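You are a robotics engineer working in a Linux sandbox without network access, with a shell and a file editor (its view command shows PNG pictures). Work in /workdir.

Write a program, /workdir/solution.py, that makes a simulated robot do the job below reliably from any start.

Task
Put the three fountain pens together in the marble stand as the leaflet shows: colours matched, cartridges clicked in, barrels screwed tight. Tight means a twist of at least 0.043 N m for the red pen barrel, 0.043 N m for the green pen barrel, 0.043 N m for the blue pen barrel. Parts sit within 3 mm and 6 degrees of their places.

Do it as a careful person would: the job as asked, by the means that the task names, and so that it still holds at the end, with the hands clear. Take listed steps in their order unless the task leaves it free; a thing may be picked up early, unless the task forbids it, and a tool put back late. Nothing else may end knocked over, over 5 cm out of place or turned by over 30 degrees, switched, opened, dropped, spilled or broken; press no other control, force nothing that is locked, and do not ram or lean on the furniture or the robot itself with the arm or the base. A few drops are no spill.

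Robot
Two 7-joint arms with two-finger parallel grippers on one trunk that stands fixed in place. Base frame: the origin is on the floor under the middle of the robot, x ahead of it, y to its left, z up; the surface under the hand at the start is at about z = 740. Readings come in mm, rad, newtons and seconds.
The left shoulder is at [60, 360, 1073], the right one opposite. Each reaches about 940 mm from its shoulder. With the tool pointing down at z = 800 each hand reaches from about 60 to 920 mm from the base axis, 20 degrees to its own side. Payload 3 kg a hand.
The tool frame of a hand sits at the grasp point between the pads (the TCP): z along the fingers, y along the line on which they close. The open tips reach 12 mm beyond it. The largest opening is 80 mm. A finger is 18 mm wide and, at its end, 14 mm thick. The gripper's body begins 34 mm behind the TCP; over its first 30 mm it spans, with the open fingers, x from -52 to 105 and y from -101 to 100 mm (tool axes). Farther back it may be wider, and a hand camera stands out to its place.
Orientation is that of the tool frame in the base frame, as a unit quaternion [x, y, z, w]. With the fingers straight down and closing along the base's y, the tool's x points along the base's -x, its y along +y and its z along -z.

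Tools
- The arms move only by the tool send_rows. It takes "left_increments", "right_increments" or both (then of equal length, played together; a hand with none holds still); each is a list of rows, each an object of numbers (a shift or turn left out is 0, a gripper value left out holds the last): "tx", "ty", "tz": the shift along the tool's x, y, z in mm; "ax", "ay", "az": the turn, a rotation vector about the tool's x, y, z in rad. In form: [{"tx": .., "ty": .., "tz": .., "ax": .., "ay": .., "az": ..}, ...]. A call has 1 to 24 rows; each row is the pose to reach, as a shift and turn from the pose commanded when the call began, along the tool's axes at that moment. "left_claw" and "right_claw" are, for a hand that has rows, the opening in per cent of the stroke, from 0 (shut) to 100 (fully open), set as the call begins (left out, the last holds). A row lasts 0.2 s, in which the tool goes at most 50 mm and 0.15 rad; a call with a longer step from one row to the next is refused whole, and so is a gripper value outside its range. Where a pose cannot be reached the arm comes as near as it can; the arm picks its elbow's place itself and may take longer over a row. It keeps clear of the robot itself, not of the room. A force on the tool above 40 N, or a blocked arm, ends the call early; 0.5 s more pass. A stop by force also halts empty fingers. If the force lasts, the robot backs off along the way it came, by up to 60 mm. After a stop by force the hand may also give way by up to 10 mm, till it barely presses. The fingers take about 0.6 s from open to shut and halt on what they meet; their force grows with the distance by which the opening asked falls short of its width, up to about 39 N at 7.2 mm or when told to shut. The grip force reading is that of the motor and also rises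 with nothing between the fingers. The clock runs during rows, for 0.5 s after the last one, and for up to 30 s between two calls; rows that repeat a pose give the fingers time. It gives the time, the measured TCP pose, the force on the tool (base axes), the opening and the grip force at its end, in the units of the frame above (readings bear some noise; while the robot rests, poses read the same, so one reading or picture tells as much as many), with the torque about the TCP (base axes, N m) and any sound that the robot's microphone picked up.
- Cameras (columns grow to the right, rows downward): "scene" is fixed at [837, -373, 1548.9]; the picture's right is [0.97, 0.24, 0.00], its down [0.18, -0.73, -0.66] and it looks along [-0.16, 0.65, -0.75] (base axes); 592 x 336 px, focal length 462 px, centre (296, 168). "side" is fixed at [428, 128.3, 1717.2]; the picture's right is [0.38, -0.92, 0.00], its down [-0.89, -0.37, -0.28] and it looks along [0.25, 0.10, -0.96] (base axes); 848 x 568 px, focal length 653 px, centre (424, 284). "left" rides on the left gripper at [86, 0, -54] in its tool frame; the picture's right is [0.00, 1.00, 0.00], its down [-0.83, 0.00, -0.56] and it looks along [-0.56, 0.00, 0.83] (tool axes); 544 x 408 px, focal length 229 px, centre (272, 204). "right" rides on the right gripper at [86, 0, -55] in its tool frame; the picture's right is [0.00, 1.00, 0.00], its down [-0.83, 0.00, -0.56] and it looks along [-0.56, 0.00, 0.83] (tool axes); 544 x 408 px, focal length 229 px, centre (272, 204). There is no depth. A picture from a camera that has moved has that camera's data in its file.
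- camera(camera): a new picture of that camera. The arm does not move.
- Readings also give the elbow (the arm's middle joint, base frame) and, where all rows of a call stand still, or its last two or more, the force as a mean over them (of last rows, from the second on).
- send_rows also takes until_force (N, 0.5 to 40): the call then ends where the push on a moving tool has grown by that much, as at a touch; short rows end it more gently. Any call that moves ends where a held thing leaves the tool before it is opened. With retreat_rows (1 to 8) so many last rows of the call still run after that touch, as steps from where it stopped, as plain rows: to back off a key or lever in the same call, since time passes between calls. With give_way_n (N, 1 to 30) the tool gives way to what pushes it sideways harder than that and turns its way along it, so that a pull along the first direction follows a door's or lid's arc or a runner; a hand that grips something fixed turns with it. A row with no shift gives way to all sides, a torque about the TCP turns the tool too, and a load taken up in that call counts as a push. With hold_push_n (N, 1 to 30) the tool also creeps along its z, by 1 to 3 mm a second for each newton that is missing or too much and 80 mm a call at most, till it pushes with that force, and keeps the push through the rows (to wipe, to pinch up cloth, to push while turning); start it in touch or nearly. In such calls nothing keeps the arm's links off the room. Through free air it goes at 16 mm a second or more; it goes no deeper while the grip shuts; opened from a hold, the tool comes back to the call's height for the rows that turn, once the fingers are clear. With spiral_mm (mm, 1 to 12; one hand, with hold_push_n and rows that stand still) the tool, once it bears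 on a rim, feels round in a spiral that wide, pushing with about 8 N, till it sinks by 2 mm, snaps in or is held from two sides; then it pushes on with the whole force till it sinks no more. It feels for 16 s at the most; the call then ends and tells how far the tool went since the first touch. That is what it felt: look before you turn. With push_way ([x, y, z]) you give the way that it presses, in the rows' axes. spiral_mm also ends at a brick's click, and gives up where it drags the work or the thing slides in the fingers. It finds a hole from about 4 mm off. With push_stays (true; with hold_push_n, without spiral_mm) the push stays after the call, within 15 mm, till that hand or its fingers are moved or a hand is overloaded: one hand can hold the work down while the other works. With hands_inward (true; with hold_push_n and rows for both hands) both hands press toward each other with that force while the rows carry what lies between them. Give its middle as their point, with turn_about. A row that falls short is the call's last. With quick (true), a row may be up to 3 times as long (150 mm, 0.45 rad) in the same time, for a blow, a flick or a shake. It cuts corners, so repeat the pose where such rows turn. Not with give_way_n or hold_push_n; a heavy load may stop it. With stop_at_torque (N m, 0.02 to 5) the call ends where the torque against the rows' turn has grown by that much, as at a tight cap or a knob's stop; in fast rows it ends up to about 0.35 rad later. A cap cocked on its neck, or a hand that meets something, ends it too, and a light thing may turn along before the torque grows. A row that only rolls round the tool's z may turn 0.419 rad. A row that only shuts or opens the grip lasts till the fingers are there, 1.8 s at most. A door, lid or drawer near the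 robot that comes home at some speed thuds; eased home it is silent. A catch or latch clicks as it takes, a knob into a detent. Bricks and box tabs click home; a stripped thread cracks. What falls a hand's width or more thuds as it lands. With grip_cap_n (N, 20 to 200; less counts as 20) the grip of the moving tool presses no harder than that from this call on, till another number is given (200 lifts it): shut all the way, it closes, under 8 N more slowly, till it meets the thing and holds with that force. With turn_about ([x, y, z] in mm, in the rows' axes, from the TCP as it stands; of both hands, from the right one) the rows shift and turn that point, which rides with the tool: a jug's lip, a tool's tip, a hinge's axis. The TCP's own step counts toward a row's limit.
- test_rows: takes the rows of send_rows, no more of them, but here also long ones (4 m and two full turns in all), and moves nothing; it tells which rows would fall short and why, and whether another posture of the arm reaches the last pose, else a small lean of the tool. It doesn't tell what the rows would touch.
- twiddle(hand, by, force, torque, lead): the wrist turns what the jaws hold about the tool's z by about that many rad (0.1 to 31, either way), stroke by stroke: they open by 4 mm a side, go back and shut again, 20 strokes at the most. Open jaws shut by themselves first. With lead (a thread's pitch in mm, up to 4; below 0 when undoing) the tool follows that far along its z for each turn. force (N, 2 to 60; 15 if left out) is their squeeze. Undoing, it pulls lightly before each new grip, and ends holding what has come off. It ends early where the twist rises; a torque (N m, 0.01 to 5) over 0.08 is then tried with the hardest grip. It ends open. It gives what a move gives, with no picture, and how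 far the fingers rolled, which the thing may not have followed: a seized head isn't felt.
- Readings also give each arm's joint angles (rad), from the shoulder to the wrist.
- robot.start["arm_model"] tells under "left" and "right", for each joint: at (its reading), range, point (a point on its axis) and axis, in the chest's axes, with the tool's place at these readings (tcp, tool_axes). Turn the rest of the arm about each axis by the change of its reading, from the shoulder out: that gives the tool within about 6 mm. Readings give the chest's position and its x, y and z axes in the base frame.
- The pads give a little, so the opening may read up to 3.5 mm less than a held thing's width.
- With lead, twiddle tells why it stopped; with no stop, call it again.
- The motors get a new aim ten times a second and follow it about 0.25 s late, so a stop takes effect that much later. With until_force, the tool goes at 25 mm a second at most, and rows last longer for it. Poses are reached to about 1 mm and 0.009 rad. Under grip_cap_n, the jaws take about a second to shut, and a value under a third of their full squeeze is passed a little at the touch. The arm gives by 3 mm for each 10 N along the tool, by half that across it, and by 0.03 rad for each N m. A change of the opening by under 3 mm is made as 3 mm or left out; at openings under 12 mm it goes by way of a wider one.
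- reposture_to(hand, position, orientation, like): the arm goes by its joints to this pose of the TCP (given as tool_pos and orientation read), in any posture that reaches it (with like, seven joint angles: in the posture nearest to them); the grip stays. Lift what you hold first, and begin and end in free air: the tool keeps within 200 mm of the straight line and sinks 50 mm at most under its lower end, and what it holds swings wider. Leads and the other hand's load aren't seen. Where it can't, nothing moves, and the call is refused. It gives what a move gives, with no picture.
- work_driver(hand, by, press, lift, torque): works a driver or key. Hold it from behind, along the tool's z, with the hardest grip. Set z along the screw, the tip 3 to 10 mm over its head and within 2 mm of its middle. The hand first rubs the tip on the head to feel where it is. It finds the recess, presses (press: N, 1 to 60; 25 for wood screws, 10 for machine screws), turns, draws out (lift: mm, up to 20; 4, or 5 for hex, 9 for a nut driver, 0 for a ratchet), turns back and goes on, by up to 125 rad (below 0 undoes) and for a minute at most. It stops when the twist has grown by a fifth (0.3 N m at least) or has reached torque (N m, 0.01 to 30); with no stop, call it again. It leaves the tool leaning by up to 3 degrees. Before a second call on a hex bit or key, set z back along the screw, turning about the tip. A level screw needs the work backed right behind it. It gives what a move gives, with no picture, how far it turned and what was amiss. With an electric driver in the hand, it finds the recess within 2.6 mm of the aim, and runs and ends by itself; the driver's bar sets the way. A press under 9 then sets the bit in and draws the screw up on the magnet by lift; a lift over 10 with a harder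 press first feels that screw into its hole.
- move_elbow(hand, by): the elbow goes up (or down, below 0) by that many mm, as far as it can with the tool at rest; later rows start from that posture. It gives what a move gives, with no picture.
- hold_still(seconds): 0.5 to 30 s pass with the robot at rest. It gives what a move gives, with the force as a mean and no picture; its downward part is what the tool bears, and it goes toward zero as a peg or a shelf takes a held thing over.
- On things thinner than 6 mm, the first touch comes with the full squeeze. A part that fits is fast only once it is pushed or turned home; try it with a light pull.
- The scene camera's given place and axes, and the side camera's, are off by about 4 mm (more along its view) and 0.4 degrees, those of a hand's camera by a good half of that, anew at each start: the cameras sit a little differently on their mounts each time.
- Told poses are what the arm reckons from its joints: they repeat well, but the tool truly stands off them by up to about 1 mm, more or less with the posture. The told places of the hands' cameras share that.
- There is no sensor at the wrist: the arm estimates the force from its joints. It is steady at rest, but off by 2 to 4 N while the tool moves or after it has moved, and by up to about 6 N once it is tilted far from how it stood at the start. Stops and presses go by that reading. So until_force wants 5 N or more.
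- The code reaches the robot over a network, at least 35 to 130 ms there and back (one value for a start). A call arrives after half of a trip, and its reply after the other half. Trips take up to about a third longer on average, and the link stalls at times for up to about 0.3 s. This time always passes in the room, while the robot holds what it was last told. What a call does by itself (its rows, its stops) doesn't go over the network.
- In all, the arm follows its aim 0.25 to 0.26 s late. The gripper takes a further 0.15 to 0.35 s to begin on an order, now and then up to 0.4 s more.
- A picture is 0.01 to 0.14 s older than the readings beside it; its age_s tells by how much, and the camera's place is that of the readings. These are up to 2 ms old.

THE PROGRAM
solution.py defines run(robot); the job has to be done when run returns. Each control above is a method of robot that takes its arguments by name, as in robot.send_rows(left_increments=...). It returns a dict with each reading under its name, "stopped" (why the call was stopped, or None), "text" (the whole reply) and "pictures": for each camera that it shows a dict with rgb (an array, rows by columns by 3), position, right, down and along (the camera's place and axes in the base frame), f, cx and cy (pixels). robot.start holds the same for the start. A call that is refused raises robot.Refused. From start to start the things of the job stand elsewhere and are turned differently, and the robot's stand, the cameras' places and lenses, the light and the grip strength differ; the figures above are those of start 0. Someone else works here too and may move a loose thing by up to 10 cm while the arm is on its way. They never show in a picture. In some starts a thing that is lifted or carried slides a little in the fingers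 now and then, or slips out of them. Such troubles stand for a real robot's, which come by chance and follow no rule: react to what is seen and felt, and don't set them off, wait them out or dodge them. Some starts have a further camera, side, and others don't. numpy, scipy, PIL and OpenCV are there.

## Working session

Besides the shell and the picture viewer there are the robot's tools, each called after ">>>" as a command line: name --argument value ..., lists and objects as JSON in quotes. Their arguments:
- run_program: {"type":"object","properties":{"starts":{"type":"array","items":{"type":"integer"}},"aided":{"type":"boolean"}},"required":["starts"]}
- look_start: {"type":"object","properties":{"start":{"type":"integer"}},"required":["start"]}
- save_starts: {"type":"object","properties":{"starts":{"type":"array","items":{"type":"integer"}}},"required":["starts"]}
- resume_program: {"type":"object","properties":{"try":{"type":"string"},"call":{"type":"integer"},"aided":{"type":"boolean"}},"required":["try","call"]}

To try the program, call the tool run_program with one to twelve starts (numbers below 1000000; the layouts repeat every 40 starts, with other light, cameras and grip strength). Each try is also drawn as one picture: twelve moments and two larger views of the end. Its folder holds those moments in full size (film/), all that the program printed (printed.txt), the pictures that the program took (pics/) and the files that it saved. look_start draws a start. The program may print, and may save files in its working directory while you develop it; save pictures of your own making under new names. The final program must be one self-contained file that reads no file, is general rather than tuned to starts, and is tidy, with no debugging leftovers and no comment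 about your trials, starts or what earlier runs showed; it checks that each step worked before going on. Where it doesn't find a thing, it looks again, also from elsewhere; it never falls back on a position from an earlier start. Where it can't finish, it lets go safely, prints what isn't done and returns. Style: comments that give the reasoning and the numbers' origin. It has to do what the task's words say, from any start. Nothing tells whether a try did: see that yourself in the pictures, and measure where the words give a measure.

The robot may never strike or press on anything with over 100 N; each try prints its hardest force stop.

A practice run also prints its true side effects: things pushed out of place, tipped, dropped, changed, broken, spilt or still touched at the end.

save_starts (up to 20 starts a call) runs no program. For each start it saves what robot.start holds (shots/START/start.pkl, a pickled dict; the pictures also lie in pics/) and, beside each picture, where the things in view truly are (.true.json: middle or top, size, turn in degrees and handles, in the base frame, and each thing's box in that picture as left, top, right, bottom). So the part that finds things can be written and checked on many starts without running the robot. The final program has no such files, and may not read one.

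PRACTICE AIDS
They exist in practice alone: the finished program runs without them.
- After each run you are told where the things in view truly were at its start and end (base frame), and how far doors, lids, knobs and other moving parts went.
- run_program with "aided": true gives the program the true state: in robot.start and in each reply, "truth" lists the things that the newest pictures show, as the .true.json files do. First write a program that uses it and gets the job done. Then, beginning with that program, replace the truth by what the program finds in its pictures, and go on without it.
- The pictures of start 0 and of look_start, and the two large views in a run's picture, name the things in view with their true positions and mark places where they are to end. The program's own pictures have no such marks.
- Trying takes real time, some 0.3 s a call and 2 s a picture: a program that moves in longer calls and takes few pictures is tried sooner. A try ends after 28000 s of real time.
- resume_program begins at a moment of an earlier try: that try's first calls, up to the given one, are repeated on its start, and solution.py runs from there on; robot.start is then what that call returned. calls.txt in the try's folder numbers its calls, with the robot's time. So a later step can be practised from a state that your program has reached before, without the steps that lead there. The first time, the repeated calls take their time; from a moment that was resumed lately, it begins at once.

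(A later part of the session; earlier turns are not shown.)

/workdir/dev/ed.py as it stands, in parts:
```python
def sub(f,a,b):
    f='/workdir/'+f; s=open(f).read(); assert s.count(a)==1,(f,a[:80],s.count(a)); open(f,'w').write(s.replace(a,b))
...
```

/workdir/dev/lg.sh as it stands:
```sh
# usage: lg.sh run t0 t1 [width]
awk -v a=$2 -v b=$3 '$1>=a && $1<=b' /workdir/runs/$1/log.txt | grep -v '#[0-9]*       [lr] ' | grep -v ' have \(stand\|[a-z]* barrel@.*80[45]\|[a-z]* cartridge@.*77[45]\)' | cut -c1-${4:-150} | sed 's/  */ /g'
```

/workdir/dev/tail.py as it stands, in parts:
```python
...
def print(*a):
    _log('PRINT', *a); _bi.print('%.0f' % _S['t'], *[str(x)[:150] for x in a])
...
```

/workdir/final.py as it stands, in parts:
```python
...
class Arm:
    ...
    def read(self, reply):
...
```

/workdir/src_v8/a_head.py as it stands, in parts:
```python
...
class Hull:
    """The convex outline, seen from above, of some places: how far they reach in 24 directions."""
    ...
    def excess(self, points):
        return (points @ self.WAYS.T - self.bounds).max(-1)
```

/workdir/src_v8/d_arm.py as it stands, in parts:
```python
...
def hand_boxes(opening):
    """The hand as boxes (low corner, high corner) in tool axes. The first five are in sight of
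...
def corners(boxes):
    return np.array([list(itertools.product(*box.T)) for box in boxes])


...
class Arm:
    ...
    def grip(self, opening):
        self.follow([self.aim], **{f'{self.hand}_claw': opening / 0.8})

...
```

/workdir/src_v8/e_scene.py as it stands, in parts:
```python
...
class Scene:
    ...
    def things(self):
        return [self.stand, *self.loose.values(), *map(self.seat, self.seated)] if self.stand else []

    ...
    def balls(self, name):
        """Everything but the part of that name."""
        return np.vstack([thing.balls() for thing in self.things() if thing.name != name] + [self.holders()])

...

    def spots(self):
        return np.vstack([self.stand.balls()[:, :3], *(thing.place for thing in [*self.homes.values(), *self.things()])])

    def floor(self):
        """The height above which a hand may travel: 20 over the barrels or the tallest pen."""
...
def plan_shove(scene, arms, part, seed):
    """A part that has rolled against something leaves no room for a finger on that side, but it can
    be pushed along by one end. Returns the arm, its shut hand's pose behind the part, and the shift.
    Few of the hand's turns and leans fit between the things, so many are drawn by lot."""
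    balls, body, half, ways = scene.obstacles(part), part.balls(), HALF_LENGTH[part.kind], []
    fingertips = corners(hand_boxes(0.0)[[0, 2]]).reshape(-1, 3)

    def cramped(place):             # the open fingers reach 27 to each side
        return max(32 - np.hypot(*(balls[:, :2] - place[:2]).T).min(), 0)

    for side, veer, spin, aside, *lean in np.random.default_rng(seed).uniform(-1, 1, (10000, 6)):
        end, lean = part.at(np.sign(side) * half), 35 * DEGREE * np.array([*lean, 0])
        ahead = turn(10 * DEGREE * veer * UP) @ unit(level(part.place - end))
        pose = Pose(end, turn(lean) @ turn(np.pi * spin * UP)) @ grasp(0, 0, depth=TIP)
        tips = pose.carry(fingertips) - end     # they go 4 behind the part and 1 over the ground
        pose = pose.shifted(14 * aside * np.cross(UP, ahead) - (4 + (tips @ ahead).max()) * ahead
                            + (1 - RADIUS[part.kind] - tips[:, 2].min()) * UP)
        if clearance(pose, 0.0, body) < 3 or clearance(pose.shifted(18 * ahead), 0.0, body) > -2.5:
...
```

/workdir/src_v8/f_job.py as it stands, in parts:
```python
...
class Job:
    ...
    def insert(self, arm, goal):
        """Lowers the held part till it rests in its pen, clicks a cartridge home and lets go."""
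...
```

```bash
cd /workdir && cat > /tmp/e1.py <<'EOF'
import sys; sys.path.insert(0,'dev')
from ed import *
sub('src/d_arm.py', "**{f'{self.hand}_claw': opening / 0.8})", "**{f'{self.hand}_claw': min(opening / 0.8, 100.0)})")
sub('src/e_scene.py', '''    def spots(self):
        return np.vstack([self.stand.balls()[:, :3], *(thing.place for thing in [*self.homes.values(), *self.things()])])
''', '''    def spots(self):
        """Where the kit is laid out. Fallen parts don't count: they may have rolled up to a wall."""
        return np.vstack([self.stand.balls()[:, :3], *(part.place for part in self.homes.values())])
''')
sub('src/e_scene.py', '''    fingertips = corners(hand_boxes(0.0)[[0, 2]]).reshape(-1, 3)

    def cramped(place):             # the open fingers reach 27 to each side
        return max(32 - np.hypot(*(balls[:, :2] - place[:2]).T).min(), 0)
''', '''    fingertips, kit = corners(hand_boxes(0.0)[[0, 2]]).reshape(-1, 3), Hull(scene.spots())

    def cramped(place):
        """The open fingers reach 27 to each side. Beyond the kit there may be a wall or an edge."""
        return max(32 - np.hypot(*(balls[:, :2] - place[:2]).T).min(), 0) + max(kit.excess(place) - 10, 0) / 4
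''')
EOF
python3 /tmp/e1.py && cat dev/wall.py dev/mc2.py dev/build.sh dev/tail.py && cat src/c_vision.py
```

```text
# put a part down beside a slab and push it against it, to practise the shove
_W = dict(plan=None, done=set())
_carry = Job.carry_on
def _wcarry(self, holder):
    if _W['plan'] is None:
        _W['rng'] = rng = np.random.default_rng(int(abs(self.robot.start['left_tool_pos'][0] * 1000 + self.robot.start['pictures']['left']['f'] * 1e4)))
        _W['plan'] = [('section', c) for c in rng.permutation(COLOURS)[:2]]
    sc, hold, rng, floor = self.scene, holder.hold, _W['rng'], self.scene.floor()
    if hold.name not in _W['plan'] or hold.name in _W['done'] or abs((holder.pose @ hold).axis[2]) > 0.2:
        return _carry(self, holder)
    _W['done'].add(hold.name)
    H = sc.homes; sec = [H['section', x] for x in COLOURS]; bar = [H['barrel', x].place for x in COLOURS]; car = [H['cartridge', x].place for x in COLOURS]
    slabs = {'stand': (upright(level(sc.stand.place), bearing(sc.stand.axes[:, 0])), 100, 30),
             'tray': (upright(level(np.mean([t.at(9) for t in sec], 0)), bearing(sec[0].axis) + np.pi / 2), 75, 35),
             'rack': (upright(level(np.mean(bar + car, 0)), bearing(bar[0] - bar[1])), 75, 45)}
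    balls = sc.balls(hold.name); balls = np.vstack([balls - [0, 0, d, 0] for d in (0, 8, 16)]); kit = Hull(sc.spots())
    for _ in range(3000):
        where = rng.choice(['stand', 'stand', 'rack', 'tray']); P, a, b = slabs[where]; sg = rng.choice([-1, 1])
        if rng.random() < a / (a + b): p, out = P.carry(np.array([rng.uniform(-a + 20, a - 20), sg * b, 0])), sg * P.axes[:, 1]
        else: p, out = P.carry(np.array([sg * a, rng.uniform(-10, 10), 0])), sg * P.axes[:, 0]
        if kit.excess(p + 30 * out) > 45 or out @ unit(level(p)) > 0.7: continue
        spin = bearing(out) + rng.choice([-1, 1]) * np.pi / 2
        lay = upright(p + 42 * out + (TABLE + 12.5) * UP, spin) @ grasp(0, 0)
        lean = turn(20 * DEGREE * np.cross(UP, out))
        push = Pose(p + 72 * out + (TABLE + 4.5) * UP, lean @ turn((bearing(out) + np.pi * rng.integers(2)) * UP)) @ grasp(0, 0, depth=TIP)
        end = push.shifted(-49.5 * out)
        if min(clearance(lay, OPENING, balls), clearance(push, 0, balls), clearance(end, 0, balls)) > 3 and holder.postures([lay, push, end])[1].max() < 5: break
    else:
        _bi.print('no place'); return _carry(self, holder)
    _bi.print('wall', hold.name, where, p); _log('FAULT wall', where, p)
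    self.employ(holder)
    holder.travel(holder.above(lay, floor), floor); holder.feel((lay.shifted(15 * UP), 30), (lay.shifted(-3 * UP), 2))
    holder.hold = None; holder.grip(OPENING); self.rise(holder, 10); holder.grip(0)
    holder.travel(holder.above(push, floor), floor); holder.feel((push.shifted(20 * UP), 30), (push, 4)); holder.feel((end, 2))
    holder.move(holder.aim.shifted(10 * out), 5); self.rise(holder)
    raise Trouble('FAULT: put against the ' + where)
Job.carry_on = _wcarry
_wrap(Job, 'shove'); _wrap(None, 'plan_shove', quiet=True)
"""parts lying against the stand, tray or rack: is there a plan?"""
import sys,time
from common import load
exec(open('/workdir/final.py').read())
from vt import true_things
np.set_printoptions(suppress=True,precision=0,linewidth=250)
rng=np.random.default_rng(int(sys.argv[1])); tally=collections.Counter()
for s in map(int,sys.argv[2:]):
    st,T=load(s)
    class R: start=st; Refused=ValueError
    try: TT=[Thing(t.kind,t.colour,t.place,t.axes,t.sunk) for t in true_things(T)]
    except KeyError: continue
    TT[0].place[2]=RING_HEIGHT
    j=Job(R)
    for kind in KINDS:
        sc=Scene(); sc.stand=TT[0]; c=COLOURS[rng.integers(3)]
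        for t in TT[1:]: sc.note(t)
        j.mark_room(*sc.spots())
        for t in TT[1:]:
            if KINDS.index(t.kind)<KINDS.index(kind) or t.kind==kind and t.colour!=c and rng.random()<.5: sc.loose.pop(t.name); sc.seated.add(t.name)
        H=sc.homes; sec=[H['section',x] for x in COLOURS]; bar=[H['barrel',x].place for x in COLOURS]; car=[H['cartridge',x].place for x in COLOURS]
        slabs={'stand':(upright(level(sc.stand.place),bearing(sc.stand.axes[:,0])),100,30),
               'tray':(upright(level(np.mean([t.at(9) for t in sec],0)),bearing(sec[0].axis)+np.pi/2),75,35),
               'rack':(upright(level(np.mean(bar+car,0)),bearing(bar[0]-bar[1])),75,45)}
        mid=np.mean([v[0].place for v in slabs.values()],0)
        for _ in range(500):
            where=rng.choice(list(slabs)); P,a,b=slabs[where]; r=RADIUS[kind]+0.2; sg=rng.choice([-1,1])
            if rng.random()<a/(a+b): p,ax=P.carry(np.array([rng.uniform(-a,a),sg*(b+r),0])),P.axes[:,0]; out=sg*P.axes[:,1]; side='long'
            else: p,ax=P.carry(np.array([sg*(a+r),rng.uniform(-b,b),0])),P.axes[:,1]; out=sg*P.axes[:,0]; side='short'
            if out@(mid-P.place)<-20: continue
            part=fallen(kind,c,TABLE+RADIUS[kind],level(ax*rng.choice([-1,1]))).shifted(p)
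            if all((np.abs(Q.local(level(part.balls()[:,:3]))[:,:2])>[x+r-1,y+r-1]).any(1).all() for Q,x,y in slabs.values()): break
        sc.note(part); t0=time.time(); n=0
        while True:
          try:
            arm,way=plan_fetch(sc,j.arms,part,[]); g=part@way; r='pick %s skew %.0f lean %.0f along %.0f'%(arm.hand,np.degrees(np.arcsin(abs(way.axes[2,1]))),np.degrees(np.arccos(-g.axis[2])),way.place[2]); ok='ok%d'%n
            break
          except Trouble as e:
            try:
                if n==3: raise Trouble
                arm,pose,shift=plan_shove(sc,j.arms,part,n); n+=1
                print('      shove',arm.hand,'len %.0f lean %.0f'%(norm(shift),np.degrees(np.arccos(-pose.axis[2]))),part.local(pose.at(TIP)))
                part=part.shifted(shift-10*unit(shift)); sc.note(part)
            except Trouble: r='FAIL'; ok='fail'; break
        tally[kind,ok]+=1
        print(s,kind,where,side,r,'%.0fs'%(time.time()-t0),flush=True)
print(sorted(tally.items()))
cd /workdir; cat src/*.py > final.py; if [ "$1" = final ]; then cp final.py solution.py; else cat final.py dev/tail.py $1 > solution.py; fi; python3 -c "import ast;ast.parse(open('/workdir/solution.py').read())"; wc -l final.py


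# ======================= development logging =======================
import pickle as _pk, time as _tm, traceback as _tb, builtins as _bi
_L = open('log.txt', 'w'); _S = dict(n=0, t=0.0, job=None, truth={}, calls=0)
np.set_printoptions(suppress=True, precision=1, linewidth=200)
def _log(*a):
    _bi.print('%6.1f #%d' % (_S['t'], _S['calls']), *a, file=_L, flush=True)
def print(*a):
    _log('PRINT', *a); _bi.print('%.0f' % _S['t'], *[str(x)[:150] for x in a])
def _fmt(x):
    if isinstance(x, Thing): return f'{x}@{x.place}/{(x.axis*100).round()}'
    if isinstance(x, Pose): return f'{x.place} z{(x.axis*100).round()} x{(x.axes[:,0]*100).round()}'
    if isinstance(x, (list, tuple)): return '[' + ', '.join(_fmt(y) for y in x[:4]) + (']' if len(x) < 5 else f'..{len(x)}]')
    if isinstance(x, float): return '%.2f' % x
    if isinstance(x, View): return 'v%d' % getattr(x, 'n', 0)
    return str(x)[:60] if not callable(x) else 'fn'
_call = Arm.call
def _c(self, control, goal, **k):
    _S['calls'] += 1
    _call(self, control, goal, **k)
    r = _S['last']; _S['t'] = r['time']
    ex = [l for l in r['text'].split('\n') if not l.startswith(('left_', 'right_', 'chest', 'time', 'left joints', 'right joints'))]
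    o = {a: (len(b) if 'incr' in a else b) for a, b in k.items() if a not in ('position', 'like', 'orientation', 'hand', 'push_way')}
    _log('     ', self.hand[0], control[:4], list(o.values()), _fmt(self.pose), 'F', self.force, 'Mz', r[self.hand + '_moment'][2], 'w', self.opening, 'elb', r[self.hand + '_elbow'][1], 'q4 %.2f' % self.joints[3], *[e[:140] for e in ex])
Arm.call = _c
_follow = Arm.follow
def _f(self, poses, **o):
    r = _follow(self, poses, **o)
    if r and 'hold_push_n' not in o and 'left_claw' not in o and 'right_claw' not in o:
        _E.write('f %s %s %s\n' % (self.hand, ' '.join('%.2f' % v for v in self.pose.place - poses[-1].place), _S['calls'])); _E.flush()
    return r
Arm.follow = _f; _E = open('errs.txt', 'w')
_rep = Arm.reposture
def _rp(self, goal, joints):
    _rep(self, goal, joints); _E.write('r %s %s %s\n' % (self.hand, ' '.join('%.2f' % v for v in self.pose.place - goal.place), _S['calls']))
Arm.reposture = _rp
_read = Arm.read
def _r(self, reply):
    _S['last'] = reply; _read(self, reply)
Arm.read = _r
_NAMES = {'section': 'nib section', 'cartridge': 'ink cartridge', 'barrel': 'pen barrel'}
def _true(t):
    return _S['truth'].get('marble pen stand' if t.kind == 'stand' else f'{t.colour} {_NAMES[t.kind]}')
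def _err(t):
    x = _true(t)
    return '' if not x else f"ERR {t.place - x['centre']} true {x['centre']} tilt {x['tilt']} yaw {x['yaw']}"
def _look(self):
    _S['calls'] += 1
    r = self.robot.camera(camera=self.hand); p = r['pictures'][self.hand]
    _S['truth'] = {x['name']: x for x in r.get('truth') or []}
    bl = self.pose.carry(corners(hand_boxes(self.opening)[:5]))
    v = View(p, self.pose @ self.camera, self.mount, bl); _S['n'] += 1; v.n = _S['n']
    q = dict(p); ok, q['rgb'] = cv2.imencode('.png', np.asarray(p['rgb'], np.uint8))
    sc = _S['job'].scene
    def d(t): return t and dict(t.__dict__)
    _pk.dump(dict(pic=q, cam=d(self.camera), truth=_S['truth'], mount=self.mount.copy(), blinds=bl, pose=d(self.pose), hold=d(self.hold), opening=self.opening,
                  things=[d(t) for t in sc.things()], other=(lambda o: o.hold and d(o.pose @ o.hold))(_S['job'].other(self)), hand=self.hand, call=_S['calls']), open('v%03d.pkl' % v.n, 'wb'))
    _log('   look', self.hand, 'v%d' % v.n)
    return v
Arm.look = _look
def _wrap(owner, name, after=None, quiet=False):
    f = getattr(owner, name) if owner else globals()[name]
    def g(*a, **k):
        if not quiet: _log(name, *[_fmt(x) for x in a[1:]])
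        t0 = _tm.process_time(); r = f(*a, **k)
        if after: after(r, a)
        elif not owner: _log('  ->', name, _fmt(r), '%.1fs' % (_tm.process_time() - t0))
        return r
    if owner: setattr(owner, name, g)
    else: globals()[name] = g
for _n in 'survey pick hand_over insert click let_go screw press seek examine pull_stand put_down'.split(): _wrap(Job, _n)
for _n in 'plan_fetch plan_stroke plan_meeting plan_drag plan_regrip'.split(): _wrap(None, _n, quiet=True)
_wrap(Job, 'calibrate', lambda r, a: _log('  mount', a[1].mount[:3], a[1].mount[3:] / DEGREE * 10))
_wrap(Scene, 'adopt', lambda r, a: [_log('  have', _fmt(t), 'found' * (t.name in r), 'fallen' * t.fallen, _err(t)) for t in a[0].things() if t.name in a[1] or len(a[1]) > 1], quiet=True)
_wrap(Job, 'barrel_height', lambda r, a: _log('  height', a[1], '%.2f' % r, 'sunk %.2f' % (a[0].unscrewed.get(a[1], r) - r)), quiet=True)
_wrap(Job, 'mouth', lambda r, a: _log('  mouth', r, 'off', r - a[0].scene.seat(a[1]).place), quiet=True)
_wrap(Job, 'take_up', lambda r, a: _log('  took', _fmt(a[1].hold)), quiet=True)
_wrap(None, 'find_held', lambda r, a: _log('  held', _fmt(a[1]), _fmt(r[0]), 'off', a[0].local(r[0].place), 'agree %.2f' % agreement(r[0], a[1]), _err(r[0]), *(['SLID', a[0].local(r[1].place), (r[1].axis @ a[0].axes * 100).round(), 'agree %.2f' % agreement(r[1], a[1]), _err(r[1])] if r[1] else [])), quiet=True)
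_confirm = confirm
def confirm(thing, views, *a):
    r = _confirm(thing, views, *a)
    if (a or len(views) == 1) and hasattr(views[0], 'n'):
        s = r or fit(thing, leeway(thing, views), views)
        _log('  confirm', 'OK' if r else 'NO', _fmt(s), 'moved', s.place - thing.place, 'a %.2f l %.2f' % (agreement(s, views), likeness(s, s.place[None], views)[0]), _err(s))
    return r
_init = Job.__init__
def _i(self, robot):
    _S['job'] = self; _init(self, robot)
Job.__init__ = _i
_run = run
def run(robot):
    t0 = _tm.time()
    try:
        _run(robot)
    except Exception:
        _log(_tb.format_exc()); _bi.print(_tb.format_exc()[-600:])
    _bi.print('end t=%.0f calls=%d pics=%d real=%.0f cpu=%.0f' % (_S['t'], _S['calls'], _S['n'], _tm.time() - t0, _tm.process_time()))
# ---------------------------------------------------------------------------------------------
# Seeing

FIXED = 1e-6                        # leeway of a number that is not to be fitted
# A hand camera's error, from the task: about 2.3 mm, more of it along the view, and 0.25 degrees.
MOUNT_LEEWAY = np.array([1.6, 1.6, 3.2, 0.004, 0.004, 0.004])


def sample(image, pixels):
    """The image's values at these points (pixel i has its middle at i + 0.5), 0 outside it."""
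    flat = (pixels.reshape(-1, 2) - 0.5).astype(np.float32)
    rows = -(-len(flat) // 1024)    # cv2.remap takes maps of under 32768 a side
    grid = np.resize(flat, (rows, 1024, 2))
    values = cv2.remap(image, grid, None, cv2.INTER_LINEAR)
    return values.reshape(rows * 1024, -1)[:len(flat)].reshape(pixels.shape[:-1] + image.shape[2:])


def camera_pose(picture):
    return Pose(picture['position'], np.transpose([picture[k] for k in ('right', 'down', 'along')]))


class View:
    """One picture. mount is the camera's shift and turn off its told pose, in its own axes;
    it is shared by all pictures of that camera, so a calibration corrects earlier ones too.
    blinds holds the corners of boxes that block the sight."""

    def __init__(self, picture, told, mount, blinds=()):
        self.told, self.mount = told, mount
        self.focal = picture['f']
        self.centre = np.array([picture['cx'], picture['cy']])
        self.rgb = np.asarray(picture['rgb'], np.float32)
        # Ratios of the channels don't depend on brightness. Table, wood, marble and brass all
        # lie near ln(R/G) + ln(B/G) = 0 with R >= G >= B; each tint runs from 0 at that band's
        # edge to 1 at the paint's own ratio. Adding 8 grey levels quiets the grain in the dark.
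        log = np.log(cv2.GaussianBlur(self.rgb, (0, 0), 0.6) + 8.0)
        r, b = log[..., 0] - log[..., 1], log[..., 2] - log[..., 1]
        self.tint = {'red': np.clip((r - np.abs(b) - 0.22) / 0.4, 0, 1),
                     'green': np.clip(np.minimum(0.05 - r, -b) / 0.35, 0, 1),
                     'blue': np.clip((np.minimum(b, b - r) - 0.02) / 0.3, 0, 1),
                     'black': -log[..., 1]}
        self.free = np.pad(np.ones(np.subtract(r.shape, 8), np.float32), 4)
        for points in blinds:
            self.blind(points)

    def blind(self, points, margin=0):
        hull = cv2.convexHull(np.clip(self.project(points), -5000, 5000).astype(np.int32))
        cv2.fillConvexPoly(self.free, hull, 0)
        cv2.polylines(self.free, [hull], True, 0, 1 + 2 * margin)

    def without(self, colour, things):
        """A copy that is blind where these things show that colour, and 2 pixels around."""
        twin = copy.copy(self)
        twin.free = self.free.copy()
        for thing in things:
            for paint, (edge, _, _) in thing.outlines(thing.local(self.pose().place), 2.0):
                if paint == colour and len(edge):
                    twin.blind(thing.carry(edge), 2)
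        return twin

    def pose(self, step=np.zeros(6)):
        mount = self.mount + step
        return self.told @ Pose(mount[:3], turn(mount[3:]))

    def project(self, points, step=np.zeros(6)):
        local = self.pose(step).local(points)
        return self.centre + self.focal * local[..., :2] / np.maximum(local[..., 2:], 1e-3)

    def shows(self, pixels):
        return sample(self.free, pixels) > 0.99


class Pads(Pose):
    """The black rubber pads of a hand, with a view of them. They lie as near to its camera as a
    held part does, and their place is known, so they tell where the camera sits."""
    # A pad's corners as the camera sees them, in tool axes with y counted from the pad's face.
    CORNERS = np.array([(9.6, 1.5, 8.9), (9.6, 9.0, 8.9), (9.6, 9.0, -5.0), (-9.6, 9.0, -5.0), (-9.6, 1.5, -5.0)])

    def __init__(self, tool, opening, view):
        super().__init__(tool.place, tool.axes)
        self.view = view
        starts, ends = self.CORNERS[:-1] + opening / 2 * Y, self.CORNERS[1:] + opening / 2 * Y
        edge = starts + np.linspace(0.2, 0.8, 10)[:, None, None] * (ends - starts)
        one = np.reshape([edge, edge + 0.01 * (ends - starts), 0.9 * edge + 0.1 * starts.mean(0)], (3, -1, 3))
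        self.outline = np.concatenate([one, one * [1, -1, 1]], axis=1)

    def outlines(self, eye, spacing):
        return [('black', self.outline)]

    def guess_mount(self):
        """Shifts the camera so that the pads are darkest inside their outline and lightest around it."""
        view = self.view
        view.mount[:] = 0
        edge, _, inside = self.carry(self.outline)
        shifts = np.array(list(itertools.product(np.arange(-4, 4.1, 0.5), repeat=3))) * MOUNT_LEEWAY[:3]
        inner, outer = (sample(view.tint['black'], view.project(points - (shifts @ view.told.axes.T)[:, None]))
                        for points in (inside, 2 * edge - inside))
        view.mount[:3] = shifts[np.argmax((inner - outer).sum(1))]


class Edges:
    """Where a view shows the edge of a thing's colour, searched across the expected outline."""

    def __init__(self, thing, view, reach):
        self.view = view
        eye = thing.local(view.pose().place)
        spacing = max(1.0, 1.5 * norm(eye) / view.focal)
        offsets = np.arange(-reach - 2.0, reach + 2.1, 0.5)
        points, normals, found, self.expected = [], [], [], 0
        for colour, local in thing.outlines(eye, spacing):
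            if not local.size:
                continue
            edge, along, inside = view.project(thing.carry(local))
            keep = view.shows(edge) & (np.abs(along - edge).sum(1) > 1e-6)
            if not keep.any():
                continue
            self.expected += keep.sum()
            edge, tangent = edge[keep], unit((along - edge)[keep])
            normal = tangent[:, ::-1] * [1, -1]
            normal *= np.where(((edge - inside[keep]) * normal).sum(1) < 0, -1, 1)[:, None]
            # The colour ends where the tint drops most, the nearer place winning a tie.
            tint = sample(view.tint[colour], edge[:, None] + offsets[:, None] * normal[:, None])
            drop = tint[:, :-8] - tint[:, 8:]
            steep = tint[:, 3:-5] - tint[:, 5:-3]
            best = np.argmax(drop + steep - 0.3 * np.abs(offsets[4:-4]) / reach, axis=1)
            good = drop[np.arange(len(best)), best] > 0.3
            rough = edge + offsets[4:-4][best, None] * normal
            # The tint's edge shifts with the background's brightness. The half-way mix of the
            # two sides' colours doesn't, and the sum of the mix across the edge gives its place.
            cut = sample(view.rgb, rough[:, None] + np.linspace(-2.5, 2.5, 11)[:, None] * normal[:, None])
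            inner, outer = cut[:, :2].mean(1), cut[:, -2:].mean(1)
            contrast = inner - outer
            mix = ((cut - outer[:, None]) * contrast[:, None]).sum(2) / ((contrast ** 2).sum(1)[:, None] + 1)
            shift = 0.5 * np.clip(mix[:, 2:-2], 0, 1).sum(1) - 1.75
            points.append(local[0][keep][good])
            normals.append(normal[good])
            found.append((rough + shift[:, None] * normal)[good])
        self.points, self.normals, self.found = (
            np.concatenate(a) if a else np.zeros((0, n))
            for a, n in ((points, 3), (normals, 2), (found, 2)))

    def misses(self, thing, camera_step=np.zeros(6)):
        """How many pixels the thing's outline lies outside each edge that was found."""
        pixels = self.view.project(thing.carry(self.points), camera_step)
        return ((pixels - self.found) * self.normals).sum(1)


def agreement(thing, views):
    """The share of the thing's outline that the views show within a pixel of where it should be."""
    edges = [Edges(thing, view, 2.0) for view in views]
    hits = sum((np.abs(e.misses(thing)) < 1.0).sum() for e in edges)
    return hits / max(sum(e.expected for e in edges), 20)


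def fit(thing, leeway, views, reaches=(7.0, 4.0, 2.0, 2.0), pads=None):
    """Moves the thing till its outline lies on the edges in the views. The leeway holds the likely
    error of each of the six numbers of Thing.moved. Given the Pads of the views' hand, it fits
    the camera's mount as well."""
    leeway = np.concatenate([leeway, MOUNT_LEEWAY])
    step = np.concatenate([np.zeros(6), views[0].mount])
    free = np.arange(12 if pads else 6)
    nudges = np.diag(([0.05] * 3 + [5e-4] * 3) * 2)[free]

    def misses(nudge):
        now = thing.moved(step[:6] + nudge[:6])
        return np.concatenate([e.misses(now, nudge[6:]) for e in edges] + [e.misses(pads, nudge[6:]) for e in fixed])

    for reach in reaches:
        edges = [Edges(thing.moved(step[:6]), view, reach) for view in views]
        fixed = [Edges(pads, pads.view, reach)] if pads else []
        for _ in range(3):
            miss = misses(np.zeros(12))
            slope = np.array([(misses(nudge) - miss) / nudge.sum() for nudge in nudges])
            # Cauchy weights shed hidden and wrong edges. Neighbouring edge points err alike,
            # so each counts as if it were off by 1.5 pixels.
            weighted = slope / (1 + (miss / (0.3 * reach)) ** 2) / 1.5 ** 2
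            prior = np.diag(leeway[free] ** -2.0)
            change = np.zeros(12)
            change[free] = -np.linalg.solve(prior + weighted @ slope.T, prior @ step[free] + weighted @ miss)
            step += change
            views[0].mount += change[6:]
    return thing.moved(step[:6])


def likeness(thing, places, views):
    """For each of the places: how much more the thing's colour shows inside its outline than
    beside it if it stood there. It is the mean over the views that show the place, of which
    there must be two if there are two views."""
    scores, shown = [], []
    for view in views:
        inner, outer = [], []
        for colour, offset, profile in thing.shapes():
            middles = places + thing.axes @ offset
            (s0, r0), (s1, _) = profile[0], profile[-1]
            if thing.kind == 'stand':
                around = np.array([turn(UP * a)[:, 0] for a in np.arange(8) * np.pi / 4])
                inside, beside = (middles[:, None] + r * around for r in (r0 - 3.0, r0 + 5.0))
            else:
                along = np.array([*np.linspace(s0 + 2, s1 - 2, 6), s0 - 9, s1 + 9])
                core = middles[:, None] + along[:, None] * thing.axis
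                aside = unit(np.cross(thing.axis, core - view.pose().place) + 1e-9)
                front = core + r0 * np.cross(thing.axis, aside)
                inside, ends = front[:, :6], np.stack([front[:, 6], core[:, 7]], axis=1)
                aside = aside[:, :6] * (RADIUS[thing.kind] + 3.0)
                beside = np.concatenate([core[:, :6] + aside, core[:, :6] - aside, ends, ends], axis=1)
            inner.append(sample(view.tint[colour], view.project(inside)).mean(1))
            outer.append(sample(view.tint[colour], view.project(beside)).mean(1))
        scores.append(np.mean(inner, 0) - np.mean(outer, 0) - np.std(inner, 0))
        shown.append(view.shows(view.project(places)))
    count = np.sum(shown, axis=0)
    return np.sum(np.multiply(scores, shown), axis=0) / np.maximum(count, 1) * (count >= min(2, len(views)))


def search(poses, views, middle, span, count=6):
    """The likeliest few places, within span of middle, for a thing in one of these poses.
    Each pose is a Thing at the right height. Drawings on the leaflet fall away where there
    are two views, as they don't lie at that height in both."""
    steps = np.arange(-span, span, 2.5)
    grid = np.stack(np.meshgrid(steps + middle[0], steps + middle[1], [0.0]), -1).reshape(-1, 3)
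    colour, _, profile = poses[0].shapes()[len(poses[0].shapes()) // 2]
    near = [cv2.dilate(view.tint[colour], np.ones((15, 15) if poses[0].kind == 'stand' else (3, 3)))
            for view in views]
    core = 0.2 * profile[0][0] + 0.8 * profile[-1][0]   # lower down, a glossy part mirrors the rack
    found, spots = [], {}
    for pose in poses:
        height = round(pose.at(core)[2], 1)
        if height not in spots:     # only where that place on it falls on its colour
            hits = sum(sample(image, view.project(grid + height * UP)) > 0.5
                       for image, view in zip(near, views))
            spots[height] = grid[hits >= min(2, len(views))] + height * UP
        if len(spots[height]):
            places = spots[height] - core * pose.axis
            score = likeness(pose, places, views)
            found += [(score[i], pose, places[i]) for i in np.argsort(-score)[:40] if score[i] > 0.2]
    best = []
    for score, pose, place in sorted(found, key=lambda item: -item[0]):
        if len(best) < count and all(norm(place - b.place) > 8 or pose.axis @ b.axis < 0 for b in best):
            best.append(pose.put(place, pose.axes))
    return best
```

```bash
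cd /workdir && sh dev/build.sh dev/wall.py
```

```text
1755 final.py
```

>>> run_program --starts '[2018,2035]' --aided true

```text
start 2018: the program ran to its end; ended at 1377 s after 704 calls; force stops 0; side effects: none; picture: runs/040_start2018/film.png
truly, at the start (base frame, mm): marble pen stand middle [791.0, 113.0, 771.0], turned 73.0 degrees; red nib section middle [766.0, 351.0, 761.0], turned -60.0 degrees; green nib section middle [717.0, 438.0, 761.0], turned -60.0 degrees; blue nib section middle [742.0, 394.0, 761.0], turned -60.0 degrees; red ink cartridge middle [588.0, 100.0, 775.0], turned 154.0 degrees; red pen barrel middle [611.0, 33.0, 805.0], turned 154.0 degrees; green ink cartridge middle [566.0, 55.0, 775.0], turned 154.0 degrees; green pen barrel middle [654.0, 124.0, 805.0], turned 154.0 degrees; blue ink cartridge middle [609.0, 145.0, 775.0], turned 154.0 degrees; blue pen barrel middle [633.0, 79.0, 805.0], turned 154.0 degrees; shop door lever middle [389.0, 572.0, 1021.0], turned to -0.0 degrees (shut 0.0, open 40.0); pen rest middle [749.0, 399.0, 749.0], turned -60.0 degrees; peg block middle [610.0, 89.0, 759.0], turned -116.0 degrees; dispenser cheek middle [705.0, -165.0, 766.0], turned -83.0 degrees; dispenser cheek middle [670.0, -225.0, 766.0], turned -97.0 degrees; spindle knob middle [670.0, -320.0, 756.0], turned -180.0 degrees
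truly, at the end (base frame, mm): marble pen stand middle [791.0, 113.0, 771.0], turned 73.0 degrees; red nib section middle [770.0, 48.0, 797.0], turned 158.0 degrees; green nib section middle [790.0, 113.0, 797.0], turned 141.0 degrees; blue nib section middle [811.0, 177.0, 797.0], turned -138.0 degrees; red ink cartridge middle [770.0, 48.0, 846.0], turned 32.0 degrees; red pen barrel middle [770.0, 48.0, 860.0], turned -18.0 degrees; green pen barrel middle [790.0, 113.0, 860.0], turned 18.0 degrees; blue ink cartridge middle [811.0, 177.0, 846.0], turned 67.0 degrees; blue pen barrel middle [811.0, 177.0, 860.0], turned -11.0 degrees; shop door lever middle [389.0, 572.0, 1021.0], turned to -0.0 degrees (shut 0.0, open 40.0); dispenser cheek middle [670.0, -225.0, 766.0], turned -97.0 degrees; peg block middle [610.0, 89.0, 759.0], turned -116.0 degrees; spindle knob middle [670.0, -320.0, 756.0], turned -180.0 degrees; tape spindle middle [670.0, -420.0, 809.0], turned -180.0 degrees; dispenser cheek middle [705.0, -165.0, 766.0], turned -83.0 degrees
truly, parts that move: shop door lever turns from 0 (shut) to 40 (open) degrees: -0 at the start, -0 to -0 on the way, -0 at the end
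wall ('section', 'red') tray [731.1 360.7   0. ]
88 FAULT: put against the tray
169 something is in the way of the left hand at the red section
wall ('section', 'blue') tray [728.9 366.9   0. ]
369 FAULT: put against the tray
1377 all three pens are put together
end t=1377 calls=704 pics=117 real=1975 cpu=99

start 2035: the program ran to its end; ended at 1026 s after 542 calls; force stops 0; side effects: none; picture: runs/040_start2035/film.png
truly, at the start (base frame, mm): marble pen stand middle [806.0, -313.0, 771.0], turned -107.0 degrees; red nib section middle [696.0, -153.0, 761.0], turned -134.0 degrees; green nib section middle [765.0, -80.0, 761.0], turned -134.0 degrees; blue nib section middle [730.0, -116.0, 761.0], turned -134.0 degrees; red ink cartridge middle [588.0, -277.0, 775.0], turned 120.0 degrees; red pen barrel middle [570.0, -345.0, 805.0], turned 120.0 degrees; green ink cartridge middle [545.0, -302.0, 775.0], turned 120.0 degrees; green pen barrel middle [656.0, -295.0, 805.0], turned 120.0 degrees; blue ink cartridge middle [631.0, -251.0, 775.0], turned 120.0 degrees; blue pen barrel middle [613.0, -320.0, 805.0], turned 120.0 degrees; dispenser cheek middle [453.0, -544.0, 766.0], turned -128.0 degrees; dispenser cheek middle [385.0, -562.0, 766.0], turned -142.0 degrees; shop door lever middle [750.0, 200.0, 1021.0], turned to -0.0 degrees (shut 0.0, open 40.0); peg block middle [601.0, -298.0, 759.0], turned -150.0 degrees; spindle knob middle [318.0, -629.0, 756.0], turned 135.0 degrees; shop door middle [546.0, 404.0, 999.0], turned to 0.0 degrees (shut 0.0, open 100.0)
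truly, at the end (base frame, mm): marble pen stand middle [806.0, -313.0, 771.0], turned -107.0 degrees; red nib section middle [827.0, -248.0, 797.0], turned 128.0 degrees; green nib section middle [806.0, -313.0, 797.0], turned 103.0 degrees; blue nib section middle [786.0, -378.0, 797.0], turned 89.0 degrees; red ink cartridge middle [827.0, -248.0, 846.0], turned 64.0 degrees; red pen barrel middle [827.0, -248.0, 860.0], turned -15.0 degrees; green ink cartridge middle [806.0, -313.0, 846.0], turned 20.0 degrees; green pen barrel middle [806.0, -313.0, 860.0], turned -85.0 degrees; blue ink cartridge middle [786.0, -378.0, 846.0], turned -30.0 degrees; blue pen barrel middle [786.0, -378.0, 860.0], turned -71.0 degrees; shop door middle [546.0, 404.0, 999.0], turned to 0.0 degrees (shut 0.0, open 100.0); shop door lever middle [750.0, 200.0, 1021.0], turned to -0.0 degrees (shut 0.0, open 40.0); peg block middle [601.0, -298.0, 759.0], turned -150.0 degrees; dispenser cheek middle [453.0, -544.0, 766.0], turned -128.0 degrees; dispenser cheek middle [385.0, -562.0, 766.0], turned -142.0 degrees
truly, parts that move: shop door lever turns from 0 (shut) to 40 (open) degrees: -0 at the start, -0 to -0 on the way, -0 at the end; shop door turns from 0 (shut) to 100 (open) degrees: 0 at the start, 0 to 0 on the way, 0 at the end
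no place
no place
1026 all three pens are put together
end t=1026 calls=542 pics=84 real=1535 cpu=50
```

```bash
cd /workdir && sh dev/build.sh final && sh dev/lg.sh runs/040_start2018 130 200 190 | head -70
```

```text
1755 final.pyawk: fatal: cannot open file `/workdir/runs/runs/040_start2018/log.txt' for reading: No such file or directory
```

View /workdir/runs/040_start2018/film.png

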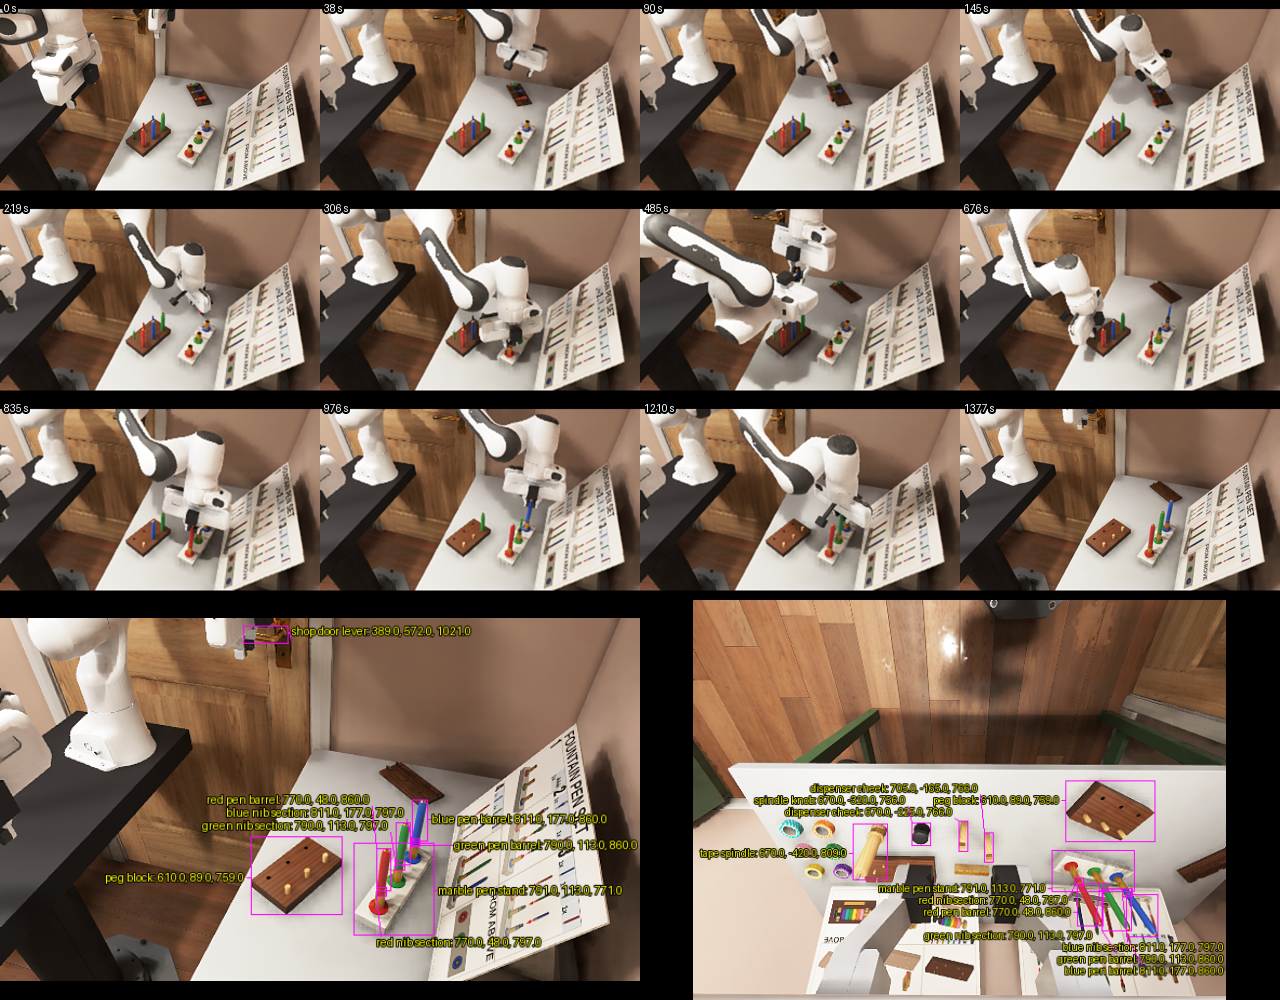

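```bash
cd /workdir && sh dev/lg.sh 040_start2018 60 200 170 | grep -v "repo \[" | head -90
```

```text
 88.4 #42 PRINT FAULT: put against the tray
 91.8 #46 survey
 94.6 #49 look left v12
 96.7 #51 look left v13
 101.0 #54 look left v14
 101.0 #54 have green section@[718.3 439.4 762.9]/[85. 52. 0.] found ERR [0.3 1.4 1.9] true [718.0, 438.0, 761.0] tilt 90 yaw -60.0
 101.0 #54 have blue section@[743.6 396. 762.9]/[84. 54. 0.] found ERR [1.6 1. 1.9] true [742.0, 395.0, 761.0] tilt 90 yaw -60.0
 101.0 #54 have red section@[718.8 363.2 754.7]/[ 43. -90. 5.] found fallen ERR [-1.2 -2.8 6.7] true [720.0, 366.0, 748.0] tilt 90 yaw 30.0
 101.0 #54 examine red section@[718.8 363.2 754.7]/[ 43. -90. 5.]
 108.0 #57 look left v15
 111.3 #59 look left v16
 113.8 #61 look left v17
 113.8 #61 have red section@[719.8 366.4 749.1]/[ 49. -87. -0.] found fallen ERR [-0.2 0.4 1.1] true [720.0, 366.0, 748.0] tilt 90 yaw 30.0
 113.8 #61 pick [section, red]
 113.8 #61 shove red section@[719.8 366.4 749.1]/[ 49. -87. -0.]
 113.8 #61 -> plan_shove [left hand, [681.6 407. 757.5] z[ 26. 32. -91.] x[61. 68. 41.], [ 41.3 -91.1 0. ]] 6.8s
 144.8 #68 seek [section, red]
 147.3 #70 look left v18
 149.8 #72 look left v19
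 152.3 #74 look left v20
 152.3 #74 have red section@[742.1 330.8 749.1]/[ 57. -82. 1.] found fallen ERR [ 0.1 -0.2 2.1] true [742.0, 331.0, 747.0] tilt 90 yaw 35.0
 152.3 #74 pick [section, red]
 152.3 #74 -> plan_fetch [left hand, [ 9.5 2.8 11.2] z[-95. -28. -13.] x[ 27. -59. -76.]] 0.9s
 161.8 #78 look left v21
 161.8 #78 confirm OK red section@[741.9 331. 749.1]/[ 58. -81. 1.] moved [-0.2 0.2 -0. ] a 0.98 l 0.92 ERR [-0.1 -0. 2.1] true [742.0, 331.0, 747.0] tilt 90 yaw 
 167.3 #80 look left v22
 167.3 #80 confirm OK red section@[742.2 331.4 748.6]/[ 59. -81. 1.] moved [ 0.3 0.4 -0.5] a 0.87 l 0.99 ERR [0.2 0.4 1.6] true [742.0, 331.0, 747.0] tilt 90 yaw 35.
 169.2 #81 PRINT something is in the way of the left hand at the red section
 172.9 #85 survey
 176.3 #88 look left v23
 178.4 #90 look left v24
 182.6 #93 look left v25
 182.6 #93 have green section@[719.2 439.5 762.9]/[86. 51. 0.] found ERR [0.2 1.5 1.9] true [719.0, 438.0, 761.0] tilt 90 yaw -59.0
 182.6 #93 have blue section@[745. 396.7 762.9]/[87. 50. 0.] found ERR [1. 1.7 1.9] true [744.0, 395.0, 761.0] tilt 90 yaw -59.0
 182.6 #93 have red section@[742.5 332.9 749.1]/[ 70. -72. -4.] found fallen ERR [0.5 1.9 2.1] true [742.0, 331.0, 747.0] tilt 90 yaw 35.0
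 182.6 #93 examine red section@[742.5 332.9 749.1]/[ 70. -72. -4.]
 187.9 #95 look left v26
 190.4 #97 look left v27
 192.9 #99 look left v28
 192.9 #99 have red section@[741.6 330.5 749.1]/[ 58. -81. -2.] found fallen ERR [-0.4 -0.5 2.1] true [742.0, 331.0, 747.0] tilt 90 yaw 35.0
 192.9 #99 pick [section, red]
 192.9 #99 shove red section@[741.6 330.5 749.1]/[ 58. -81. -2.]
 192.9 #99 -> plan_shove [left hand, [704.3 368.5 757.1] z[ 6. 14. -99.] x[-70. -70. -14.], [ 30.2 -51.8 0. ]] 10.0s
```

```bash
cd /workdir && awk 'length>115{print FILENAME": "FNR": "length}' final.py; python3 -m pyflakes final.py 2>&1 | head; python3 - <<'EOF'
import ast,re,collections
src=open('/workdir/final.py').read()
t=ast.parse(src)
names=set()
for n in ast.walk(t):
    if isinstance(n,(ast.FunctionDef,ast.ClassDef)): names.add(n.name)
for n in t.body:
    if isinstance(n,ast.Assign):
        for x in ast.walk(n.targets[0]):
            if isinstance(x,ast.Name): names.add(x.id)
for n in ast.walk(t):
    if isinstance(n,ast.Attribute) and isinstance(n.ctx,ast.Store): names.add(n.attr)
for n in sorted(names):
    if len(re.findall(r'\b'+n+r'\b',src))<2: print('unused',n)
EOF
```

```text
final.py: 427: 117
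final.py: 814: 118
final.py: 892: 117
final.py: 995: 122
final.py: 1032: 118
final.py: 1092: 119
final.py: 1129: 121
final.py: 1328: 120
final.py: 1668: 119
python3.13: No module named pyflakes
unused __matmul__
unused run
```

```bash
cd /workdir && ls -d runs/*start* | awk -F'start' '{n=$2%40; if(n==9) print $0}'; for d in $(grep -l pull_stand runs/*/log.txt); do echo $d $(grep -c pull_stand $d); done; cat dev/common.py; ls dev
```

```text
runs/014_start49
runs/020_start9
runs/033_start1009
runs/038_start2009
runs/020_start9/log.txt 2
runs/033_start1009/log.txt 3
runs/038_start2009/log.txt 3
import json,glob,pickle,numpy as np,cv2
def load(s):
    st=pickle.load(open(f'/workdir/shots/{s}/start.pkl','rb'))
    T={}
    for f in glob.glob(f'/workdir/shots/{s}/pics/*.true.json'):
        for t in json.load(open(f))['things']:
            T[t['name']]=t
    return st,T
a.png
build.sh
c1.py
cal.pkl
cal2.py
cal3.py
cal4.py
cal5.py
cal6.py
cal7.py
cal8.py
cal9.py
calev.py
chk.py
col.py
common.py
data.py
dbg_shove.py
dr.py
ed.py
ev.py
fault.py
gap.py
gr.py
hb.py
ho.py
hold.py
hold2.py
hs.py
hs2.py
hs3.py
hs4.py
hset.py
hue.py
hv.py
ins.py
kin.py
lay.py
lay2.py
lg.sh
lib0.py
m.png
m0.png
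m1.png
mc.py
mc2.py
mc3.py
model.py
model2.py
model3.py
mont.py
ortho.py
padfit.py
pk.py
pk2.pkl
pk2.py
rel.py
s1.txt
s2.txt
sc.py
shape.py
shape2.py
sim.py
sim_all.txt
skew.py
slides.py
sv.py
sv2.py
t.py
t.txt
tail.py
tw.py
vt.py
vv.py
wall.py
watch.py
x1.py
z.py
z2.py
```

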